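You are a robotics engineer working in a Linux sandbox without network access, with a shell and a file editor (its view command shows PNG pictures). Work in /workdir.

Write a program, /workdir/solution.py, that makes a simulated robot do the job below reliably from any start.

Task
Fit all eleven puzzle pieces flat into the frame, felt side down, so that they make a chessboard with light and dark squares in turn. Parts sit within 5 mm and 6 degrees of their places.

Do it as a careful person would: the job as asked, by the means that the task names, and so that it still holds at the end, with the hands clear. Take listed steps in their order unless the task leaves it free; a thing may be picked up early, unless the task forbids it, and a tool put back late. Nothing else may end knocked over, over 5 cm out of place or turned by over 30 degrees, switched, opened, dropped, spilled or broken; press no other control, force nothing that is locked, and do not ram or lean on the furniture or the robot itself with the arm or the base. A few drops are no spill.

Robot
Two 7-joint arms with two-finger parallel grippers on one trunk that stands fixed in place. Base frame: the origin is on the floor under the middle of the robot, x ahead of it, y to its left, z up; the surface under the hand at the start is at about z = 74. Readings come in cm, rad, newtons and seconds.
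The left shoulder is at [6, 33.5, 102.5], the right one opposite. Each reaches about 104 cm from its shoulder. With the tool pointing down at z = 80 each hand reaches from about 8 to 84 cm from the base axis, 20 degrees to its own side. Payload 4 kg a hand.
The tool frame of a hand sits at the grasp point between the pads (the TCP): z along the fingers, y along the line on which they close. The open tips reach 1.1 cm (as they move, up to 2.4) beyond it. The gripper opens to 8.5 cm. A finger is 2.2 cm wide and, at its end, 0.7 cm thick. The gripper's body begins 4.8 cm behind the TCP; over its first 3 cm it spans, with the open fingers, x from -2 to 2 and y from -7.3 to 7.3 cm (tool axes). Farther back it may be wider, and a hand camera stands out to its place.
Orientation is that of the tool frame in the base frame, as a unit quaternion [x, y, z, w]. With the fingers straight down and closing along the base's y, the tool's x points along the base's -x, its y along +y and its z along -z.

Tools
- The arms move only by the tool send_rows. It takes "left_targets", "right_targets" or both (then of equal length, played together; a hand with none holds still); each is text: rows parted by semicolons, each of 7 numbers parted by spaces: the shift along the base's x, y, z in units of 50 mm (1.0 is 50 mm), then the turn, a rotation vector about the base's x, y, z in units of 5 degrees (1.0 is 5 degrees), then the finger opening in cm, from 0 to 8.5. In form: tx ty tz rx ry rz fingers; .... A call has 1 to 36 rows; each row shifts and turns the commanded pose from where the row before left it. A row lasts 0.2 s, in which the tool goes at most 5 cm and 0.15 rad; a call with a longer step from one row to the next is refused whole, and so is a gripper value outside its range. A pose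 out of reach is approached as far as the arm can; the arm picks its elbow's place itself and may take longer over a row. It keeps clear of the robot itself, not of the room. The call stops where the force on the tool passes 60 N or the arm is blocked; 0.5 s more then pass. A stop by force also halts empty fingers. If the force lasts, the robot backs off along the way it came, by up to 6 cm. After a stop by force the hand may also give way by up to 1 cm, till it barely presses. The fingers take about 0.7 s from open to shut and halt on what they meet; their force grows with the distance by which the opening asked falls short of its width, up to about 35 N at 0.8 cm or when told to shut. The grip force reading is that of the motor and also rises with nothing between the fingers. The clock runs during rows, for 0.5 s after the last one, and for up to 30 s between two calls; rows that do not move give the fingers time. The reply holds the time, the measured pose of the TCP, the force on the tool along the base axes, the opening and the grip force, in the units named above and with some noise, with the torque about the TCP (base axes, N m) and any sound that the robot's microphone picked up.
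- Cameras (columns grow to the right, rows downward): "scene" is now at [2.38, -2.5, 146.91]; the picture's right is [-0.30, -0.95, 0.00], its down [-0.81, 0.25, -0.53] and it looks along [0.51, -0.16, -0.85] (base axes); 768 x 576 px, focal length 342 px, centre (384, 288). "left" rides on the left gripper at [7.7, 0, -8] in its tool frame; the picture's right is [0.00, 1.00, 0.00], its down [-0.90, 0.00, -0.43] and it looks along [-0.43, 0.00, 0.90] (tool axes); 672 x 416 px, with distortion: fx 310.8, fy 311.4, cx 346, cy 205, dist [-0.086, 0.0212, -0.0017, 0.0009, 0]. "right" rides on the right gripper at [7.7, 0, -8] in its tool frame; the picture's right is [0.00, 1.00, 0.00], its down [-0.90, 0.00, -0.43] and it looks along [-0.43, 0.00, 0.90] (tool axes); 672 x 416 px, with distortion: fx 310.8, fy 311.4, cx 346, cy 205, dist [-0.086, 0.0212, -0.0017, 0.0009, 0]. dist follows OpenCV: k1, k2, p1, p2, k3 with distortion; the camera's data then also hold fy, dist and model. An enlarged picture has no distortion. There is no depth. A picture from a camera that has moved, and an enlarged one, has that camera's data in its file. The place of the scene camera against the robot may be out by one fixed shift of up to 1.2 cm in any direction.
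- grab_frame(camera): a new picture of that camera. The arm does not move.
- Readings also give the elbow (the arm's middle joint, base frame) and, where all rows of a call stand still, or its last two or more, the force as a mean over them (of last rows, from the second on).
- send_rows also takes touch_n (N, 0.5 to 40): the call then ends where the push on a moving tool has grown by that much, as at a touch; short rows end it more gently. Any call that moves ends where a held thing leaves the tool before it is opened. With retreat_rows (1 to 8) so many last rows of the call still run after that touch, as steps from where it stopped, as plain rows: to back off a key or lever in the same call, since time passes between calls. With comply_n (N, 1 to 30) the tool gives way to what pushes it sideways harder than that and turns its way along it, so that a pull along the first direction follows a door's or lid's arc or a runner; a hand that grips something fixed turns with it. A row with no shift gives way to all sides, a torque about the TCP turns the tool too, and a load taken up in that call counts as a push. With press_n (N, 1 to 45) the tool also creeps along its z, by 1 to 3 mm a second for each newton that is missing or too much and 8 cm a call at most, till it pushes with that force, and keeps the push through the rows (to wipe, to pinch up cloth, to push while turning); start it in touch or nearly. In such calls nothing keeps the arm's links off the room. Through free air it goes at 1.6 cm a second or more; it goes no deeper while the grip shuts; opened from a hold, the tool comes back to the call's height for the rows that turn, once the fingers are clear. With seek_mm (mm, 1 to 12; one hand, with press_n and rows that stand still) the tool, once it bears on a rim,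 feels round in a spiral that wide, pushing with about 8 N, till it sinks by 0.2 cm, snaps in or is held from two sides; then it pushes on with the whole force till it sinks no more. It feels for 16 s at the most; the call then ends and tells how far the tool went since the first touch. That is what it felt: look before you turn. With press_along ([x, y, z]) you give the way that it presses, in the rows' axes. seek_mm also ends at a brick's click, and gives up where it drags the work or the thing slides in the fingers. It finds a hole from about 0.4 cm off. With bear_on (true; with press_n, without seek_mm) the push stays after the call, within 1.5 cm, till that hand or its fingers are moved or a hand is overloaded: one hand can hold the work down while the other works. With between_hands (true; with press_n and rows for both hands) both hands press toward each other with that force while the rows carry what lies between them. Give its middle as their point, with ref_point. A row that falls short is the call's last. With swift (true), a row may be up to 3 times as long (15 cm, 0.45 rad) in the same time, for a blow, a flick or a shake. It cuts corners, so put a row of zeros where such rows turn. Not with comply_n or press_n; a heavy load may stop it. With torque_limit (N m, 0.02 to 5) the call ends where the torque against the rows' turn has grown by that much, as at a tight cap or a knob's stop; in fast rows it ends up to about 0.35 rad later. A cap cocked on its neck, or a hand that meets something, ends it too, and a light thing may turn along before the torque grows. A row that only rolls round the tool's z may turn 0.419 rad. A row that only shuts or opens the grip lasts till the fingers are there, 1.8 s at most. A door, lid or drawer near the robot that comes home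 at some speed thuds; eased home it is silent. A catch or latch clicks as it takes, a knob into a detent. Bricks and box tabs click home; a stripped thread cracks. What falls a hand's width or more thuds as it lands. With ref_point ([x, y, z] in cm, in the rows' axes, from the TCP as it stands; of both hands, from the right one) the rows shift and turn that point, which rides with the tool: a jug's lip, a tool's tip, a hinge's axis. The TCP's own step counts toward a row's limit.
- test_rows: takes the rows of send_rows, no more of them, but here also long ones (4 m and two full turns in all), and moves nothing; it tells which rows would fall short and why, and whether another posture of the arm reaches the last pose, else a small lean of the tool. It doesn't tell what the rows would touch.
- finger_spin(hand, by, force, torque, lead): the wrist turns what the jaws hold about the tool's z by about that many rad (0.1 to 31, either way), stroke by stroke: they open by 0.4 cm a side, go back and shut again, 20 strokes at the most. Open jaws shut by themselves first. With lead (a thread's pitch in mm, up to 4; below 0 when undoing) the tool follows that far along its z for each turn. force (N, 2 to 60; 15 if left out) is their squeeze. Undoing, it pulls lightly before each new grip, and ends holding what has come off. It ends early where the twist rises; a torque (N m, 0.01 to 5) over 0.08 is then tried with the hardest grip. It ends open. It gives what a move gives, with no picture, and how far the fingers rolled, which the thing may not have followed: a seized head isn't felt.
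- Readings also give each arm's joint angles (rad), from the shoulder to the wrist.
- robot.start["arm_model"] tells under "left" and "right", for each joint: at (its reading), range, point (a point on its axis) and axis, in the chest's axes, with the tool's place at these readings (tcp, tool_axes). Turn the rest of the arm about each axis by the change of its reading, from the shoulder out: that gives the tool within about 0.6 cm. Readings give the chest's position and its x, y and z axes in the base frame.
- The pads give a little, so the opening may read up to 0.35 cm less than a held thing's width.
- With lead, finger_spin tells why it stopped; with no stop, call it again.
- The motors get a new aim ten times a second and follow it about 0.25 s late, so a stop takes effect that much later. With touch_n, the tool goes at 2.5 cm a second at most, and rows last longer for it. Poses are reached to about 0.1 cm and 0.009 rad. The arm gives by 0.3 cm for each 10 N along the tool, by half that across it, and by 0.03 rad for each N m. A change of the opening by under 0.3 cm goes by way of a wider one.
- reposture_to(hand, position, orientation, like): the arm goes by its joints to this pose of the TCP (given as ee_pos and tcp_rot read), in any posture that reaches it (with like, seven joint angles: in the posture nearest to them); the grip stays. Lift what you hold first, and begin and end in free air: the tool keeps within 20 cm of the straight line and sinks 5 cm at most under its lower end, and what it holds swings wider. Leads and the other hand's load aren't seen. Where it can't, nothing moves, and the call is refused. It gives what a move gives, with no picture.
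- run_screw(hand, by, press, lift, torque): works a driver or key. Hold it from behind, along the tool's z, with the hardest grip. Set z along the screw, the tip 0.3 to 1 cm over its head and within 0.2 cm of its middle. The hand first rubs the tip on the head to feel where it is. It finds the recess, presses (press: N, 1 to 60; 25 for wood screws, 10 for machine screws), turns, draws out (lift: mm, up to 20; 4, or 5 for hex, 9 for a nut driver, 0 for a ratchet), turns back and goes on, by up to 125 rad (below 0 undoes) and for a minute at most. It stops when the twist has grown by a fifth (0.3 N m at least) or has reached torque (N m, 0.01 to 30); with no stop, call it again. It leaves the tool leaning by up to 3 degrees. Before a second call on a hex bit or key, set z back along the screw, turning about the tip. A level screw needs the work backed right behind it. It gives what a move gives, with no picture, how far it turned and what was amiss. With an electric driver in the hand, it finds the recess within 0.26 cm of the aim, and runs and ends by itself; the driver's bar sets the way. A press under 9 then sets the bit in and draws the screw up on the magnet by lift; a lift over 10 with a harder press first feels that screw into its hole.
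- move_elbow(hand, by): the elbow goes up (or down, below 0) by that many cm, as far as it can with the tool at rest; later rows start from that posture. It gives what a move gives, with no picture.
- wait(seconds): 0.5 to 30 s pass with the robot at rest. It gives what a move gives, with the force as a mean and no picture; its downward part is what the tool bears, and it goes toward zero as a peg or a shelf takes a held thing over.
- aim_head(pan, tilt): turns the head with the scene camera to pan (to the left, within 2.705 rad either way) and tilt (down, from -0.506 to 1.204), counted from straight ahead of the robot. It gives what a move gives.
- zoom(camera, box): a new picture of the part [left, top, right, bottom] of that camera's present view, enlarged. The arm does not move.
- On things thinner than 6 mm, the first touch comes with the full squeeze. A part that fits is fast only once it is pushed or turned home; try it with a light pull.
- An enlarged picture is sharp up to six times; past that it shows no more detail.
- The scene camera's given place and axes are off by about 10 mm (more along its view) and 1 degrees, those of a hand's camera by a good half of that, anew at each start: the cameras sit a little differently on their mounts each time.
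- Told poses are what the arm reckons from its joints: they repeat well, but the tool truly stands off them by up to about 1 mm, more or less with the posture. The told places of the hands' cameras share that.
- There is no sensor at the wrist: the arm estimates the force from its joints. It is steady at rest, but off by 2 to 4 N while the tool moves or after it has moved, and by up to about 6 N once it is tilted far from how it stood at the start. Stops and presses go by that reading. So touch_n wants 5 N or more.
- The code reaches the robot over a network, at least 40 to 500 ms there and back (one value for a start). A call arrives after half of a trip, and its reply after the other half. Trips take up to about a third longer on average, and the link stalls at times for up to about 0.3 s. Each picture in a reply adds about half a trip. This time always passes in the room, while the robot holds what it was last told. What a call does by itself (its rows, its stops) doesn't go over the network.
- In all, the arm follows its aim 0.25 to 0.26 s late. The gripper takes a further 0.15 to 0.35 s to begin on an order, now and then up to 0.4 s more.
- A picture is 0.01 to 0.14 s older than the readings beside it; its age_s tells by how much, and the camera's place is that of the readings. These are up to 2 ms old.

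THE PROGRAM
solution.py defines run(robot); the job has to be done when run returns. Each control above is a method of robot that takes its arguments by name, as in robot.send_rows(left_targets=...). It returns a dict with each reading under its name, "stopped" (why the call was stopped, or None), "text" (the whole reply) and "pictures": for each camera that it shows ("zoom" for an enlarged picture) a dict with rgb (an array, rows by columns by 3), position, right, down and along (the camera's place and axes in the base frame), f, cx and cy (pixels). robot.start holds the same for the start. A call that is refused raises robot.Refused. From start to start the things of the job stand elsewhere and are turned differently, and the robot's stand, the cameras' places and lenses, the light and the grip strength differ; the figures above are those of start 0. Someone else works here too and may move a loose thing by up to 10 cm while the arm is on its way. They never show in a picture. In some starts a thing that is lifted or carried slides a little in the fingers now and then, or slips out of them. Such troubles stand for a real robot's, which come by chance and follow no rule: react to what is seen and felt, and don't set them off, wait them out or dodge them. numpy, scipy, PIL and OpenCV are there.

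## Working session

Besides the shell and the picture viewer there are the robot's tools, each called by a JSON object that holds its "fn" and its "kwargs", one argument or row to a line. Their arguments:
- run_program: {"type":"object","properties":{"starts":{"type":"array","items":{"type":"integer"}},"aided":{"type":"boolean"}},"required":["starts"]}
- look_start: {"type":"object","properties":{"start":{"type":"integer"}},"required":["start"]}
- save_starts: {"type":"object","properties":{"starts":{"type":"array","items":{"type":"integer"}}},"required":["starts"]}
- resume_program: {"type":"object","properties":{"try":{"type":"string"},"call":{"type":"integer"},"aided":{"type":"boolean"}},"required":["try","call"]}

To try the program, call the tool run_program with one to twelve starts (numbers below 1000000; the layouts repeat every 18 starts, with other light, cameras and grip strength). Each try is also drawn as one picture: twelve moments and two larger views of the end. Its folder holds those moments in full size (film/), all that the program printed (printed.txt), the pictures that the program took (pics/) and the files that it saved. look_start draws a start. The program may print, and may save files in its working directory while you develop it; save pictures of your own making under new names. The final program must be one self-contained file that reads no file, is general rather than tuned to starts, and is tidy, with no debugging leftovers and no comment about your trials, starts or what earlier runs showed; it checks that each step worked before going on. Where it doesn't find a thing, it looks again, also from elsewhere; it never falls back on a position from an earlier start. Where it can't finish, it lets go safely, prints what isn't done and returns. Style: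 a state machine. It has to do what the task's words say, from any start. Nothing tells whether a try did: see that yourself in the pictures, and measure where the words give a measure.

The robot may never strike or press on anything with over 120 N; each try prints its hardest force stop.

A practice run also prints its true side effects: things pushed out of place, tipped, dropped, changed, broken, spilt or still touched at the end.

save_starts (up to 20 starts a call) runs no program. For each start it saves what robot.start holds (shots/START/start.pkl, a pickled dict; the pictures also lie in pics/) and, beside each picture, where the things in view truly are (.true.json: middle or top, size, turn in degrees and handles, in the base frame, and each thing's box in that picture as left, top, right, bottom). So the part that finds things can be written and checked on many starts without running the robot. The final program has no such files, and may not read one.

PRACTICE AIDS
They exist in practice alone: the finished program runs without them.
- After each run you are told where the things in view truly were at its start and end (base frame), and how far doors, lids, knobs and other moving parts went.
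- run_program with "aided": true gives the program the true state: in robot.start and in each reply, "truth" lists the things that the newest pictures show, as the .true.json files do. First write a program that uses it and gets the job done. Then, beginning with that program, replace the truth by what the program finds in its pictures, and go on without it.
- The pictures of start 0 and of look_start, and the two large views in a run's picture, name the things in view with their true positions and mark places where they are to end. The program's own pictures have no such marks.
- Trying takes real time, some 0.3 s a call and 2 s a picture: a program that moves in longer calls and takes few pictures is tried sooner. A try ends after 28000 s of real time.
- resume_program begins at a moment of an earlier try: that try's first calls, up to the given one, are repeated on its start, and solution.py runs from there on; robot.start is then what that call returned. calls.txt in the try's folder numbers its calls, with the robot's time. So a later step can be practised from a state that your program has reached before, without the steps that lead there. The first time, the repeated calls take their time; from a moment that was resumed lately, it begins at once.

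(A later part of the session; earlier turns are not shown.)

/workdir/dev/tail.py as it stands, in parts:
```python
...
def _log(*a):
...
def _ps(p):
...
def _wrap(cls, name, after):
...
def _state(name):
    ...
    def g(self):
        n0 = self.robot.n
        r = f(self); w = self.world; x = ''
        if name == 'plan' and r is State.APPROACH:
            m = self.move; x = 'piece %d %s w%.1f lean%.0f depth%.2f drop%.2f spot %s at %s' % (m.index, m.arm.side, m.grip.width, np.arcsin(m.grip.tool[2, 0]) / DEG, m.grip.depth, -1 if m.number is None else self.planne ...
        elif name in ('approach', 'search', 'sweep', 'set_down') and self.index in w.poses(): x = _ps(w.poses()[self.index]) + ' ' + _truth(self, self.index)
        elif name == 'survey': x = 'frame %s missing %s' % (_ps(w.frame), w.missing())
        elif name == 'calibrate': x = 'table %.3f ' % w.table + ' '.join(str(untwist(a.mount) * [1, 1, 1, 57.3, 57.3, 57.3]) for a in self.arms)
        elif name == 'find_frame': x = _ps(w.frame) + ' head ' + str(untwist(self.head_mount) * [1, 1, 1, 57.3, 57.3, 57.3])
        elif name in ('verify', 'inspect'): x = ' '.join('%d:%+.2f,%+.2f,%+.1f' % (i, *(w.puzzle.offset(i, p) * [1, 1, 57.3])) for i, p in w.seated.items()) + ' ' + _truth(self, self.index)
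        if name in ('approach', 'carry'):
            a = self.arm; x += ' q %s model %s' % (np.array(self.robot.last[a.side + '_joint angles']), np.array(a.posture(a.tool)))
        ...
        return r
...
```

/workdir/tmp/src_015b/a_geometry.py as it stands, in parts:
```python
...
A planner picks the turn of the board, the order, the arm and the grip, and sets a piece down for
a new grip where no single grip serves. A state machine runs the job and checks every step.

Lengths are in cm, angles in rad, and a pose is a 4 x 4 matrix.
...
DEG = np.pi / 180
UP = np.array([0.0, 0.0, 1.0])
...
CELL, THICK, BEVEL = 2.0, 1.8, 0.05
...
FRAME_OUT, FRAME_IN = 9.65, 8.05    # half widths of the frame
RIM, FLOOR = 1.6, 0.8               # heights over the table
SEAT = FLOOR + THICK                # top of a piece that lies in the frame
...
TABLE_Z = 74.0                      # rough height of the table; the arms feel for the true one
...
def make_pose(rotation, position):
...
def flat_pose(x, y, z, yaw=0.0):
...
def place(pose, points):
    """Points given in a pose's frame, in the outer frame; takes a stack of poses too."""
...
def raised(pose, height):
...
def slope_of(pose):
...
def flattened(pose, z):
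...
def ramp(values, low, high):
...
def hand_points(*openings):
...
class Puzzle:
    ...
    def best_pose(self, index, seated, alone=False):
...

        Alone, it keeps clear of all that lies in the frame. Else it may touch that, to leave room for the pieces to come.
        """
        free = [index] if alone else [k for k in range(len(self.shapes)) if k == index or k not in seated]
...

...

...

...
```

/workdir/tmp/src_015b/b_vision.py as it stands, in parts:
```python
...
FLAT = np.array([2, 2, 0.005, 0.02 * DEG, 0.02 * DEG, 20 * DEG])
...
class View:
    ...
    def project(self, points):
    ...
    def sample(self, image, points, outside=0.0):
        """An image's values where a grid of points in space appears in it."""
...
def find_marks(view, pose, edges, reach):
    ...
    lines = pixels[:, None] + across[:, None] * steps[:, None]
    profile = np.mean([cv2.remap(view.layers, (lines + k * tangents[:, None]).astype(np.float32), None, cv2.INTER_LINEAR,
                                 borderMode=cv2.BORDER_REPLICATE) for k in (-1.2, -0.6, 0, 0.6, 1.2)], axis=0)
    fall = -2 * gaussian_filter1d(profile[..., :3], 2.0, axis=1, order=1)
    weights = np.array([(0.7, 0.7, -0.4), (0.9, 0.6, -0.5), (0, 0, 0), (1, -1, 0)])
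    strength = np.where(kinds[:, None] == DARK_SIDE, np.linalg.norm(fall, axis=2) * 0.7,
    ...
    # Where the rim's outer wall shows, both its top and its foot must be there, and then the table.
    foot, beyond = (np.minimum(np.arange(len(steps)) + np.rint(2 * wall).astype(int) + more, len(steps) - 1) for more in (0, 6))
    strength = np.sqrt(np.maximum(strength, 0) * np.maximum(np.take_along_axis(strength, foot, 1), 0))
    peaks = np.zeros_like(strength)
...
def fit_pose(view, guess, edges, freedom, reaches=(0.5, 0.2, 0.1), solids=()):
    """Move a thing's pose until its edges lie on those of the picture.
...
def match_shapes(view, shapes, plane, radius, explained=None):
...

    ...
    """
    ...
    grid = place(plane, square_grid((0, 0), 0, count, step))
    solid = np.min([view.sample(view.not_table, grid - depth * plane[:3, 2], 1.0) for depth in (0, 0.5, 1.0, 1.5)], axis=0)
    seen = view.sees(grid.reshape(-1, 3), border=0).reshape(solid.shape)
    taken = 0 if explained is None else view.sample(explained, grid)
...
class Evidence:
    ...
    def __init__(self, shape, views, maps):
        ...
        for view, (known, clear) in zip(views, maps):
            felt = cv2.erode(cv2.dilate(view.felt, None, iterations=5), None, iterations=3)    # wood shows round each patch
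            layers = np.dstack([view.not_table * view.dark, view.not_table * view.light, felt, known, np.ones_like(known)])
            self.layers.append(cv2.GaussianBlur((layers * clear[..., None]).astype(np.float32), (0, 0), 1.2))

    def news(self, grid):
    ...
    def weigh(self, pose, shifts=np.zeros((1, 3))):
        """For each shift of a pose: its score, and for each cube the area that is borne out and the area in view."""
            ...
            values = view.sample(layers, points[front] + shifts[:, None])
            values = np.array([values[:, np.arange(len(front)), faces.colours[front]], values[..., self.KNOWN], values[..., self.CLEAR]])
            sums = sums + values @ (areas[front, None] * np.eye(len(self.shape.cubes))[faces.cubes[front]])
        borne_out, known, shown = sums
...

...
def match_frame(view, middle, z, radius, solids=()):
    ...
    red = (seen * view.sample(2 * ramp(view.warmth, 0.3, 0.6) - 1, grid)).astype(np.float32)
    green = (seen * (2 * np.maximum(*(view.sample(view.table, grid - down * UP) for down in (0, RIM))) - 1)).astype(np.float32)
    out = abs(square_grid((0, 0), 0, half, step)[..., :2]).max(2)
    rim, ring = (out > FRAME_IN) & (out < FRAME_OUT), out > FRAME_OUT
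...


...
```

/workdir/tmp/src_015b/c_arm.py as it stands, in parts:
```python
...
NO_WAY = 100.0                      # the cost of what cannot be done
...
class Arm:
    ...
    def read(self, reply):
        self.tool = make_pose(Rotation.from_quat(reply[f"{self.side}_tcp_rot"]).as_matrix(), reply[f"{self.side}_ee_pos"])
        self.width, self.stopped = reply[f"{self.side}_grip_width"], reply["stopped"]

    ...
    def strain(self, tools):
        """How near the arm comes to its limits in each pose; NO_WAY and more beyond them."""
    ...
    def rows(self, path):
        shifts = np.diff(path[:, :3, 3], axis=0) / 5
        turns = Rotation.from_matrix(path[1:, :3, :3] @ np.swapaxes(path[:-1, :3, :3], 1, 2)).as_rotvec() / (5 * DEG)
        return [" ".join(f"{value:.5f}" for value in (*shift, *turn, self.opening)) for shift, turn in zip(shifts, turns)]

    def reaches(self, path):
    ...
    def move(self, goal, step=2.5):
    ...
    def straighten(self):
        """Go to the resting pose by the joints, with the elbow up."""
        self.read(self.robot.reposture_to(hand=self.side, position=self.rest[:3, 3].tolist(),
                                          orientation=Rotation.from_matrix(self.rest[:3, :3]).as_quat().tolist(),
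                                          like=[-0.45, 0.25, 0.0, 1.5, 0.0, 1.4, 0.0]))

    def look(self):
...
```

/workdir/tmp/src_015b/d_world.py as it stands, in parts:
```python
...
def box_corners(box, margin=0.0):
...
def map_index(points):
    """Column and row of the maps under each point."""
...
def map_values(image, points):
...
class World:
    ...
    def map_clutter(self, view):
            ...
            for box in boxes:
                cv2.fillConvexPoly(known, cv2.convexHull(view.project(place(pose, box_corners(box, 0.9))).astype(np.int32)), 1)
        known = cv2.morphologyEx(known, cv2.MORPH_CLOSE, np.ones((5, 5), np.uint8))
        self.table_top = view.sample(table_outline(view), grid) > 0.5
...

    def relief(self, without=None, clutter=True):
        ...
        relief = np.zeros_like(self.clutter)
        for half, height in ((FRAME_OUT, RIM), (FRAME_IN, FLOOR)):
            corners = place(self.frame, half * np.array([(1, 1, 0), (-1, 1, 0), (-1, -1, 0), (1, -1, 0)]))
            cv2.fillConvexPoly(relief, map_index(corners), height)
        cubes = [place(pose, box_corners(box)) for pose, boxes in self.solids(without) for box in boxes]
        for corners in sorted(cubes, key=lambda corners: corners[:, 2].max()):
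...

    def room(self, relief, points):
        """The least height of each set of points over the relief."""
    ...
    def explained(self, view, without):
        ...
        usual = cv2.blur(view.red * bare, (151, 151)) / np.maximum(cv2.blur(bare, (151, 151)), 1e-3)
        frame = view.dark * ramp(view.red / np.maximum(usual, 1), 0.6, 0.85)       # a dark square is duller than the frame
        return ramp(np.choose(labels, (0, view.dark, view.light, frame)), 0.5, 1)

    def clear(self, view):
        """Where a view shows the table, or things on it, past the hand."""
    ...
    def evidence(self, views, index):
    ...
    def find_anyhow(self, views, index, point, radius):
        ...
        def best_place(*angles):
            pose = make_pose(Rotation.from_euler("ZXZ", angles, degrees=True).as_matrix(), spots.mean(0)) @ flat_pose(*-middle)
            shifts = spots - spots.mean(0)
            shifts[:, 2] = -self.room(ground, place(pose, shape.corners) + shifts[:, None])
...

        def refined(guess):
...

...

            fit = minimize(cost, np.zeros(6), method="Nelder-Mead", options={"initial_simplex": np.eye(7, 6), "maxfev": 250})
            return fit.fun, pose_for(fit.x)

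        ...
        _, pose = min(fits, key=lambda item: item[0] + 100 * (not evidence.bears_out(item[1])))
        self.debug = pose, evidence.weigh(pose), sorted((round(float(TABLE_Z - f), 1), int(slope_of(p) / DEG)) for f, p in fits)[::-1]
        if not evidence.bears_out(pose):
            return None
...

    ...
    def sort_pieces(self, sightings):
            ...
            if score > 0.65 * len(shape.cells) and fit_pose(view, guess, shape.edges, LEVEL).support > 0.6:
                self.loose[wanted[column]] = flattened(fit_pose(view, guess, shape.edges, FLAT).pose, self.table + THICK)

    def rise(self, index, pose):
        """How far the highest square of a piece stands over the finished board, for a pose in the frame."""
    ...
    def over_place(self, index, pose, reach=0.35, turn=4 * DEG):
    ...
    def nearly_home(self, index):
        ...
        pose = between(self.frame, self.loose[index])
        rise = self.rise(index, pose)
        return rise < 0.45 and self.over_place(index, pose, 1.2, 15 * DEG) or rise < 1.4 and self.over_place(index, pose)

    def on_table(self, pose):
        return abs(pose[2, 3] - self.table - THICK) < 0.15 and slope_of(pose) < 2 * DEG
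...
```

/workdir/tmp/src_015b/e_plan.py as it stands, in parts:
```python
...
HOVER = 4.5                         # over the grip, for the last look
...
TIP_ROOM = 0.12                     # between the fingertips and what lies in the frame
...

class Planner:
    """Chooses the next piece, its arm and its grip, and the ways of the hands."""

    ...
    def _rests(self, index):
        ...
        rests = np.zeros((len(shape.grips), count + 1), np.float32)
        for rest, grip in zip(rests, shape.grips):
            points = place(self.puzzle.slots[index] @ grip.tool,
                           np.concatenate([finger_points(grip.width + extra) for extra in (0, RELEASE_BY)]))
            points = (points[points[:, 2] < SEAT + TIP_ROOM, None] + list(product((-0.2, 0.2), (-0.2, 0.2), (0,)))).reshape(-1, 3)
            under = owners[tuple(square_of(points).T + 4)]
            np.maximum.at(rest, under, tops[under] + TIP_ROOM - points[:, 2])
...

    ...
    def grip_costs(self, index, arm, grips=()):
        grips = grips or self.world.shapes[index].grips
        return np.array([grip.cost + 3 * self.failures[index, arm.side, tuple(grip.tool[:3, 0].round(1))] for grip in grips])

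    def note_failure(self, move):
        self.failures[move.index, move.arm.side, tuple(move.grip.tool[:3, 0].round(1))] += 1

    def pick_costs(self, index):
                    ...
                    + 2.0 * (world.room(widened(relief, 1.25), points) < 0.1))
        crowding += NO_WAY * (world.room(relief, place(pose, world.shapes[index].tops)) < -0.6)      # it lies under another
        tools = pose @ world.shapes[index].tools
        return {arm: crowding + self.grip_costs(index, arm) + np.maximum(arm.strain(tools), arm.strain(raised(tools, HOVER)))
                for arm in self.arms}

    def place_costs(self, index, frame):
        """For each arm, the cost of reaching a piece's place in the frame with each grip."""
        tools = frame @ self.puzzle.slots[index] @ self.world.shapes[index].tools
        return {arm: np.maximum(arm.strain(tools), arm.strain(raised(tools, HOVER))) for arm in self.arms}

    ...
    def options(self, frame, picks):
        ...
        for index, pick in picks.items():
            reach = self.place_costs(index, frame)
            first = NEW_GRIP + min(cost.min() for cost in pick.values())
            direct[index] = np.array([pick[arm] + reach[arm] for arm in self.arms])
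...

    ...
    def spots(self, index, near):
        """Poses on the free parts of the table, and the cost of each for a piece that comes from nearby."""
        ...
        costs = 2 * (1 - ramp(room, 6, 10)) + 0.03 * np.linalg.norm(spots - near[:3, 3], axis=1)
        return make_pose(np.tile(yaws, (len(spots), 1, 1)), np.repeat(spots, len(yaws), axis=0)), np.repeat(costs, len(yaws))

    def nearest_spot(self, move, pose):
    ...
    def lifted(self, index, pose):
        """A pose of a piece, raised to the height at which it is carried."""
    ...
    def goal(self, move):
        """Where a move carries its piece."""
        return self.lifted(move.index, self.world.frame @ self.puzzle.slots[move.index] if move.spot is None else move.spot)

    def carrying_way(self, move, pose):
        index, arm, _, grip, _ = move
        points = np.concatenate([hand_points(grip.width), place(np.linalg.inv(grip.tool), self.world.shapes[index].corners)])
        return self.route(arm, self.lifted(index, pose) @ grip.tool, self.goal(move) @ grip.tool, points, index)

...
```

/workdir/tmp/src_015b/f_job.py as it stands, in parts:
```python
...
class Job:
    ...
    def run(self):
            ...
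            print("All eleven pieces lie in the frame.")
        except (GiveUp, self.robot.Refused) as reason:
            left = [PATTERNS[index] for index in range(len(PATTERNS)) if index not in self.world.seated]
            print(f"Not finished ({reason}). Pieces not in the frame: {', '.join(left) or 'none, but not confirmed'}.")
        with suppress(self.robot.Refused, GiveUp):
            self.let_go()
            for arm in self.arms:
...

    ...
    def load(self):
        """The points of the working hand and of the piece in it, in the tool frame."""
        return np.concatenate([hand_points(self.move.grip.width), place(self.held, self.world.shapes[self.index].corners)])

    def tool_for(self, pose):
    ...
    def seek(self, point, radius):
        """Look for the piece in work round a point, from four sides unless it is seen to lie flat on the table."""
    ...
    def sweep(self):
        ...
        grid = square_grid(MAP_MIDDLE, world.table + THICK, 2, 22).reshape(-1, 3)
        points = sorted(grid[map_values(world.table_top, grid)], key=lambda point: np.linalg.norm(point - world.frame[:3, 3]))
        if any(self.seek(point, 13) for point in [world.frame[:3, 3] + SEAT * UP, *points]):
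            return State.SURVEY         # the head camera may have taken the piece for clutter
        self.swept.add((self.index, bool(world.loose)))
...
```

```bash
cd /workdir && cat > tmp/edit16.py <<'E'
def sub(path, *pairs):
    s = open(path).read()
    for a, b in pairs:
        assert s.count(a) == 1, (path, a, s.count(a))
        s = s.replace(a, b)
    open(path, 'w').write(s)

sub('src/a_geometry.py',
('''a new grip where no single grip serves. A state machine runs the job and checks every step.
''', '''a new grip where no single grip serves. A state machine runs the job and checks every step. A piece
that has been moved or has slipped is sought anew, turned over if it has tumbled, and taken up again.
'''),
('''        Alone, it keeps clear of all that lies in the frame. Else it may touch that, to leave room for the pieces to come.
''', '''        Alone, it keeps clear of all that lies in the frame. Else it may touch that, to leave room for later pieces.
'''))

sub('src/b_vision.py',
('''    profile = np.mean([cv2.remap(view.layers, (lines + k * tangents[:, None]).astype(np.float32), None, cv2.INTER_LINEAR,
                                 borderMode=cv2.BORDER_REPLICATE) for k in (-1.2, -0.6, 0, 0.6, 1.2)], axis=0)
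''', '''    profile = np.mean([cv2.remap(view.layers, (lines + k * tangents[:, None]).astype(np.float32), None,
                                 cv2.INTER_LINEAR, borderMode=cv2.BORDER_REPLICATE)
                       for k in (-1.2, -0.6, 0, 0.6, 1.2)], axis=0)
'''),
('''    foot, beyond = (np.minimum(np.arange(len(steps)) + np.rint(2 * wall).astype(int) + more, len(steps) - 1) for more in (0, 6))
''', '''    foot = np.minimum(np.arange(len(steps)) + np.rint(2 * wall).astype(int), len(steps) - 1)
    beyond = np.minimum(foot + 6, len(steps) - 1)
'''),
('''    solid = np.min([view.sample(view.not_table, grid - depth * plane[:3, 2], 1.0) for depth in (0, 0.5, 1.0, 1.5)], axis=0)
''', '''    solid = np.min([view.sample(view.not_table, grid - down * plane[:3, 2], 1.0) for down in (0, 0.5, 1, 1.5)], axis=0)
'''),
('''            felt = cv2.erode(cv2.dilate(view.felt, None, iterations=5), None, iterations=3)    # wood shows round each patch
            layers = np.dstack([view.not_table * view.dark, view.not_table * view.light, felt, known, np.ones_like(known)])
            self.layers.append(cv2.GaussianBlur((layers * clear[..., None]).astype(np.float32), (0, 0), 1.2))
''', '''            felt = cv2.erode(cv2.dilate(view.felt, None, iterations=5), None, iterations=3)    # with the wood round it
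            layers = np.dstack([view.not_table * view.dark, view.not_table * view.light, felt, known])
            layers = np.dstack([layers * clear[..., None], clear])
            self.layers.append(cv2.GaussianBlur(layers.astype(np.float32), (0, 0), 1.2))
'''),
('''            values = np.array([values[:, np.arange(len(front)), faces.colours[front]], values[..., self.KNOWN], values[..., self.CLEAR]])
''', '''            right_colour = values[:, np.arange(len(front)), faces.colours[front]]
            values = np.array([right_colour, values[..., self.KNOWN], values[..., self.CLEAR]])
'''),
('''    green = (seen * (2 * np.maximum(*(view.sample(view.table, grid - down * UP) for down in (0, RIM))) - 1)).astype(np.float32)
''', '''    table = np.maximum(*(view.sample(view.table, grid - down * UP) for down in (0, RIM)))
    green = (seen * (2 * table - 1)).astype(np.float32)
'''))

sub('src/c_arm.py',
('''        self.tool = make_pose(Rotation.from_quat(reply[f"{self.side}_tcp_rot"]).as_matrix(), reply[f"{self.side}_ee_pos"])
''', '''        axes = Rotation.from_quat(reply[f"{self.side}_tcp_rot"]).as_matrix()
        self.tool = make_pose(axes, reply[f"{self.side}_ee_pos"])
'''),
('''        turns = Rotation.from_matrix(path[1:, :3, :3] @ np.swapaxes(path[:-1, :3, :3], 1, 2)).as_rotvec() / (5 * DEG)
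        return [" ".join(f"{value:.5f}" for value in (*shift, *turn, self.opening)) for shift, turn in zip(shifts, turns)]
''', '''        turns = Rotation.from_matrix(path[1:, :3, :3] @ np.swapaxes(path[:-1, :3, :3], 1, 2)).as_rotvec() / (5 * DEG)
        return [" ".join(f"{value:.5f}" for value in (*step, self.opening)) for step in np.c_[shifts, turns]]
'''),
('''        """Go to the resting pose by the joints, with the elbow up."""
        self.read(self.robot.reposture_to(hand=self.side, position=self.rest[:3, 3].tolist(),
                                          orientation=Rotation.from_matrix(self.rest[:3, :3]).as_quat().tolist(),
                                          like=[-0.45, 0.25, 0.0, 1.5, 0.0, 1.4, 0.0]))
''', '''        """Go to the resting pose by the joints, with the elbow up; where the robot refuses that, the arm stays."""
        with suppress(self.robot.Refused):
            self.read(self.robot.reposture_to(hand=self.side, position=self.rest[:3, 3].tolist(),
                                              orientation=Rotation.from_matrix(self.rest[:3, :3]).as_quat().tolist(),
                                              like=[-0.45, 0.25, 0.0, 1.5, 0.0, 1.4, 0.0]))
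'''))

sub('src/d_world.py',
('''                cv2.fillConvexPoly(known, cv2.convexHull(view.project(place(pose, box_corners(box, 0.9))).astype(np.int32)), 1)
''', '''                pixels = view.project(place(pose, box_corners(box, 0.9)))
                cv2.fillConvexPoly(known, cv2.convexHull(pixels.astype(np.int32)), 1)
'''),
('''        frame = view.dark * ramp(view.red / np.maximum(usual, 1), 0.6, 0.85)       # a dark square is duller than the frame
''', '''        frame = view.dark * ramp(view.red / np.maximum(usual, 1), 0.6, 0.85)       # dark squares are duller
'''),
('''            pose = make_pose(Rotation.from_euler("ZXZ", angles, degrees=True).as_matrix(), spots.mean(0)) @ flat_pose(*-middle)
''', '''            axes = Rotation.from_euler("ZXZ", angles, degrees=True).as_matrix()
            pose = make_pose(axes, spots.mean(0)) @ flat_pose(*-middle)
'''),
('''            fit = minimize(cost, np.zeros(6), method="Nelder-Mead", options={"initial_simplex": np.eye(7, 6), "maxfev": 250})
''', '''            options = {"initial_simplex": np.eye(7, 6), "maxfev": 250}
            fit = minimize(cost, np.zeros(6), method="Nelder-Mead", options=options)
'''),
('''        self.debug = pose, evidence.weigh(pose), sorted((round(float(TABLE_Z - f), 1), int(slope_of(p) / DEG)) for f, p in fits)[::-1]
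''', ''),
('''                self.loose[wanted[column]] = flattened(fit_pose(view, guess, shape.edges, FLAT).pose, self.table + THICK)
''', '''                fit = fit_pose(view, guess, shape.edges, FLAT)
                self.loose[wanted[column]] = flattened(fit.pose, self.table + THICK)
'''),
('''        rise = self.rise(index, pose)
        return rise < 0.45 and self.over_place(index, pose, 1.2, 15 * DEG) or rise < 1.4 and self.over_place(index, pose)
''', '''        rise = self.rise(index, pose)
        beside = rise < 0.45 and self.over_place(index, pose, 1.2, 15 * DEG)
        return beside or rise < 1.4 and self.over_place(index, pose)
'''))

sub('src/e_plan.py',
('''        for rest, grip in zip(rests, shape.grips):
''', '''        margins = list(product((-0.2, 0.2), (-0.2, 0.2), (0,)))
        for rest, grip in zip(rests, shape.grips):
'''),
('''            points = (points[points[:, 2] < SEAT + TIP_ROOM, None] + list(product((-0.2, 0.2), (-0.2, 0.2), (0,)))).reshape(-1, 3)
''', '''            points = (points[points[:, 2] < SEAT + TIP_ROOM, None] + margins).reshape(-1, 3)
'''),
('''        return np.array([grip.cost + 3 * self.failures[index, arm.side, tuple(grip.tool[:3, 0].round(1))] for grip in grips])

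    def note_failure(self, move):
        self.failures[move.index, move.arm.side, tuple(move.grip.tool[:3, 0].round(1))] += 1
''', '''        return np.array([grip.cost + 3 * self.failures[index, arm.side, heading(grip)] for grip in grips])

    def note_failure(self, move):
        self.failures[move.index, move.arm.side, heading(move.grip)] += 1
'''),
('''class Planner:
''', '''def heading(grip):
    """What grips have in common that come from one side with one lean."""
    return tuple(grip.tool[:3, 0].round(1))


class Planner:
'''),
('''        crowding += NO_WAY * (world.room(relief, place(pose, world.shapes[index].tops)) < -0.6)      # it lies under another
        tools = pose @ world.shapes[index].tools
        return {arm: crowding + self.grip_costs(index, arm) + np.maximum(arm.strain(tools), arm.strain(raised(tools, HOVER)))
                for arm in self.arms}
''', '''        covered = world.room(relief, place(pose, world.shapes[index].tops)) < -0.6
        return {arm: crowding + NO_WAY * covered + self.grip_costs(index, arm) + reach
                for arm, reach in self.reach_costs(index, pose).items()}
'''),
('''    def place_costs(self, index, frame):
        """For each arm, the cost of reaching a piece's place in the frame with each grip."""
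        tools = frame @ self.puzzle.slots[index] @ self.world.shapes[index].tools
''', '''    def reach_costs(self, index, pose):
        """For each arm, the cost of reaching a piece in a pose with each grip."""
        tools = pose @ self.world.shapes[index].tools
'''),
('''            reach = self.place_costs(index, frame)
''', '''            reach = self.reach_costs(index, frame @ self.puzzle.slots[index])
'''),
('''        return make_pose(np.tile(yaws, (len(spots), 1, 1)), np.repeat(spots, len(yaws), axis=0)), np.repeat(costs, len(yaws))
''', '''        poses = make_pose(np.tile(yaws, (len(spots), 1, 1)), np.repeat(spots, len(yaws), axis=0))
        return poses, np.repeat(costs, len(yaws))
'''),
('''        return self.lifted(move.index, self.world.frame @ self.puzzle.slots[move.index] if move.spot is None else move.spot)
''', '''        home = self.world.frame @ self.puzzle.slots[move.index]
        return self.lifted(move.index, home if move.spot is None else move.spot)
'''),
('''        points = np.concatenate([hand_points(grip.width), place(np.linalg.inv(grip.tool), self.world.shapes[index].corners)])
''', '''        points = np.r_[hand_points(grip.width), place(np.linalg.inv(grip.tool), self.world.shapes[index].corners)]
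'''))

sub('src/f_job.py',
('''        return np.concatenate([hand_points(self.move.grip.width), place(self.held, self.world.shapes[self.index].corners)])
''', '''        return np.r_[hand_points(self.move.grip.width), place(self.held, self.world.shapes[self.index].corners)]
'''),
('''        points = sorted(grid[map_values(world.table_top, grid)], key=lambda point: np.linalg.norm(point - world.frame[:3, 3]))
        if any(self.seek(point, 13) for point in [world.frame[:3, 3] + SEAT * UP, *points]):
''', '''        middle = world.frame[:3, 3]
        points = sorted(grid[map_values(world.table_top, grid)], key=lambda point: np.linalg.norm(point - middle))
        if any(self.seek(point, 13) for point in [middle + SEAT * UP, *points]):
'''),
('''        except (GiveUp, self.robot.Refused) as reason:
''', '''        except Exception as reason:     # whatever ends the job early, the hands still let go safely
'''),
('''        with suppress(self.robot.Refused, GiveUp):
''', '''        with suppress(self.robot.Refused):
'''))
E
python tmp/edit16.py && awk 'length>120 {print FILENAME":"FNR": "length}' src/*.py; python dev/unused.py; grep -n "place_costs\|\.debug" -r dev tmp/h.py | cut -c1-120; cat dev/t_plan.py | head -40
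```

```text
['_', '__init__', 'align', 'approach', 'calibrate', 'carry', 'grasp', 'insert', 'inspect', 'nudge', 'plan', 'release', 'search', 'set_down', 'slipped', 'survey', 'sweep', 'tip_over', 'verify']
dev/tail.py:75:_wrap(World, 'find_anyhow', lambda w, r, views, i, *a: _log('   anyhow', i, len(views), r is not None, _p
dev/sol_007.py:996:    def place_costs(self, index, frame):
dev/sol_007.py:1019:            reach = self.place_costs(index, frame)
dev/t_tumbled.py:12:    q,(sc,b,s),f=W.debug; q=q if p is None else p
exec(open('dev/lib.py').read())
class R: pass
starts=[int(a) for a in sys.argv[1:]] or range(18)
t=time.time(); W=World(); P=None
for st in starts:
    r=R(); r.start=pickle.load(open(f'shots/{st}/start.pkl','rb'))
    arms=[Arm(r,'left'),Arm(r,'right')]
    if P is None: P=Planner(W,arms); print('init %.1f'%(time.time()-t))
    P.arms=arms; P.failures.clear()
    th=json.load(open(f'shots/{st}/pics/000_scene.true.json'))['things']
    fr=[x for x in th if x['name']=='puzzle frame'][0]; ps=[x for x in th if x['name']=='puzzle piece']
    W.frame=flat_pose(*fr['centre'][:2],74,fr['yaw']*DEG); W.seated={}
    W.loose={i:flat_pose(*x['centre'][:2],75.8,x['yaw']*DEG) for i,x in enumerate(ps)}
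    try:
        L=pickle.load(open(f'runs/005_start{st}/log.pkl','rb')); v=View(L[0]['pic'])
        s,F=match_frame(v,(58,-8),74,45); an=[]
        for i in (0,3,5):
            g=match_shapes(v,[W.shapes[i]],flat_pose(*W.loose[i][:3,3]),4)[0][1]; an.append((fit_pose(v,g,W.shapes[i].edges,FLAT).pose,W.loose[i]))
        v=View(L[0]['pic'],solve_head_mount(v,an)); W.map_clutter(v)
        if st==8: W.clutter[:]=0
        cv2.imwrite(f'/tmp/relief{st}.png',(np.clip(W.relief()/8,0,1)*200+W.table_top*40).astype(np.uint8).T[::-1,::-1])
    except FileNotFoundError:
        g=square_grid(MAP_MIDDLE,74,MAP_COUNT,MAP_STEP); W.clutter[:]=0; W.table_top=(abs(g[...,0]-fr['centre'][0])<28)&(g[...,1]<40)
    t=time.time(); P.choose_turn(); out=[]; idx=None
    while W.loose and len(out)<25:
        for m in P.moves(list(W.loose),idx):
            pose=W.loose[m.index]; end=W.frame@W.puzzle.slots[m.index] if m.spot is None else m.spot
            pts=np.concatenate([hand_points(m.grip.width),place(np.linalg.inv(m.grip.tool),W.shapes[m.index].corners)])
            way=P.route(m.arm,flattened(pose,74+CARRY+THICK)@m.grip.tool,flattened(end,74+CARRY+THICK)@m.grip.tool,pts,m.index)
            if way is not None: break
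            out.append('x'); P.note_failure(m)
        else: out.append('STUCK'); break
        idx=m.index
        if m.spot is None:
            out.append('%d%s%.0f/%.0f%s%s'%(m.index,m.arm.side[0],m.grip.width,np.arcsin(m.grip.tool[2,0])/DEG,'d' if m.grip.depth>1 else 's','v%.1f'%P.drop(m) if P.drop(m) else '')); W.file(m.index,W.puzzle.slots[m.index])
        else: out.append('[%d%s>%.0f,%.0f]'%(m.index,m.arm.side[0],*m.spot[:2,3])); W.loose[m.index]=m.spot
    print(st,'%.1fs'%(time.time()-t),' '.join(out))
```

```bash
cd /workdir && python - <<'E'
exec(open('tmp/edit16.py').read().split("sub('src/a_geo")[0])
sub('src/d_world.py',
('''        for half, height in ((FRAME_OUT, RIM), (FRAME_IN, FLOOR)):
            corners = place(self.frame, half * np.array([(1, 1, 0), (-1, 1, 0), (-1, -1, 0), (1, -1, 0)]))
            cv2.fillConvexPoly(relief, map_index(corners), height)
''','''        if self.frame is not None:
            for half, height in ((FRAME_OUT, RIM), (FRAME_IN, FLOOR)):
                corners = place(self.frame, half * np.array([(1, 1, 0), (-1, 1, 0), (-1, -1, 0), (1, -1, 0)]))
                cv2.fillConvexPoly(relief, map_index(corners), height)
'''))
sub('dev/tail.py',
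('''        r = f(self); w = self.world; x = \'\'
''','''        try: r = f(self)
        except Exception: _log('!! ' + name, _tb.format_exc()); raise
        w = self.world; x = \'\'
'''))
s=open('dev/tail.py').read().split('\n')
s=[("_wrap(World, 'find_anyhow', lambda w, r, views, i, *a: _log('   anyhow', i, len(views), r is not None and _ps(r)))" if l.startswith("_wrap(World, 'find_anyhow'") else l) for l in s]
open('dev/tail.py','w').write('\n'.join(s))
E
./build.sh dev && python dev/t_plan.py 0 5 9
```

```text
2012 solution.py
init 9.7
0 1.8s 0l4/0s 8r4/0s 6l4/0d 1r4/0d 10r4/0s 7r6/0s 4r4/-18d 3l2/0s x 9l6/31sv0.1 x 5r4/0sv0.9 2r4/0sv0.9
5 2.1s x 2r6/31s 0l4/31s 3l4/0s 4r4/0d 5r4/25d 1r6/25sv0.2 10r4/0s x 8l4/31s 9r6/31sv0.1 6l6/25sv0.9 7r6/0sv0.9
9 2.3s [0r>60,-20] 0l4/25s 10l4/10s 7l6/25s 4l4/0d 3l2/0s x 8r4/25s x x x 9r6/25sv0.2 1r4/31s 2l6/25sv0.9 5l6/10sv0.9 6l6/18sv0.9
```

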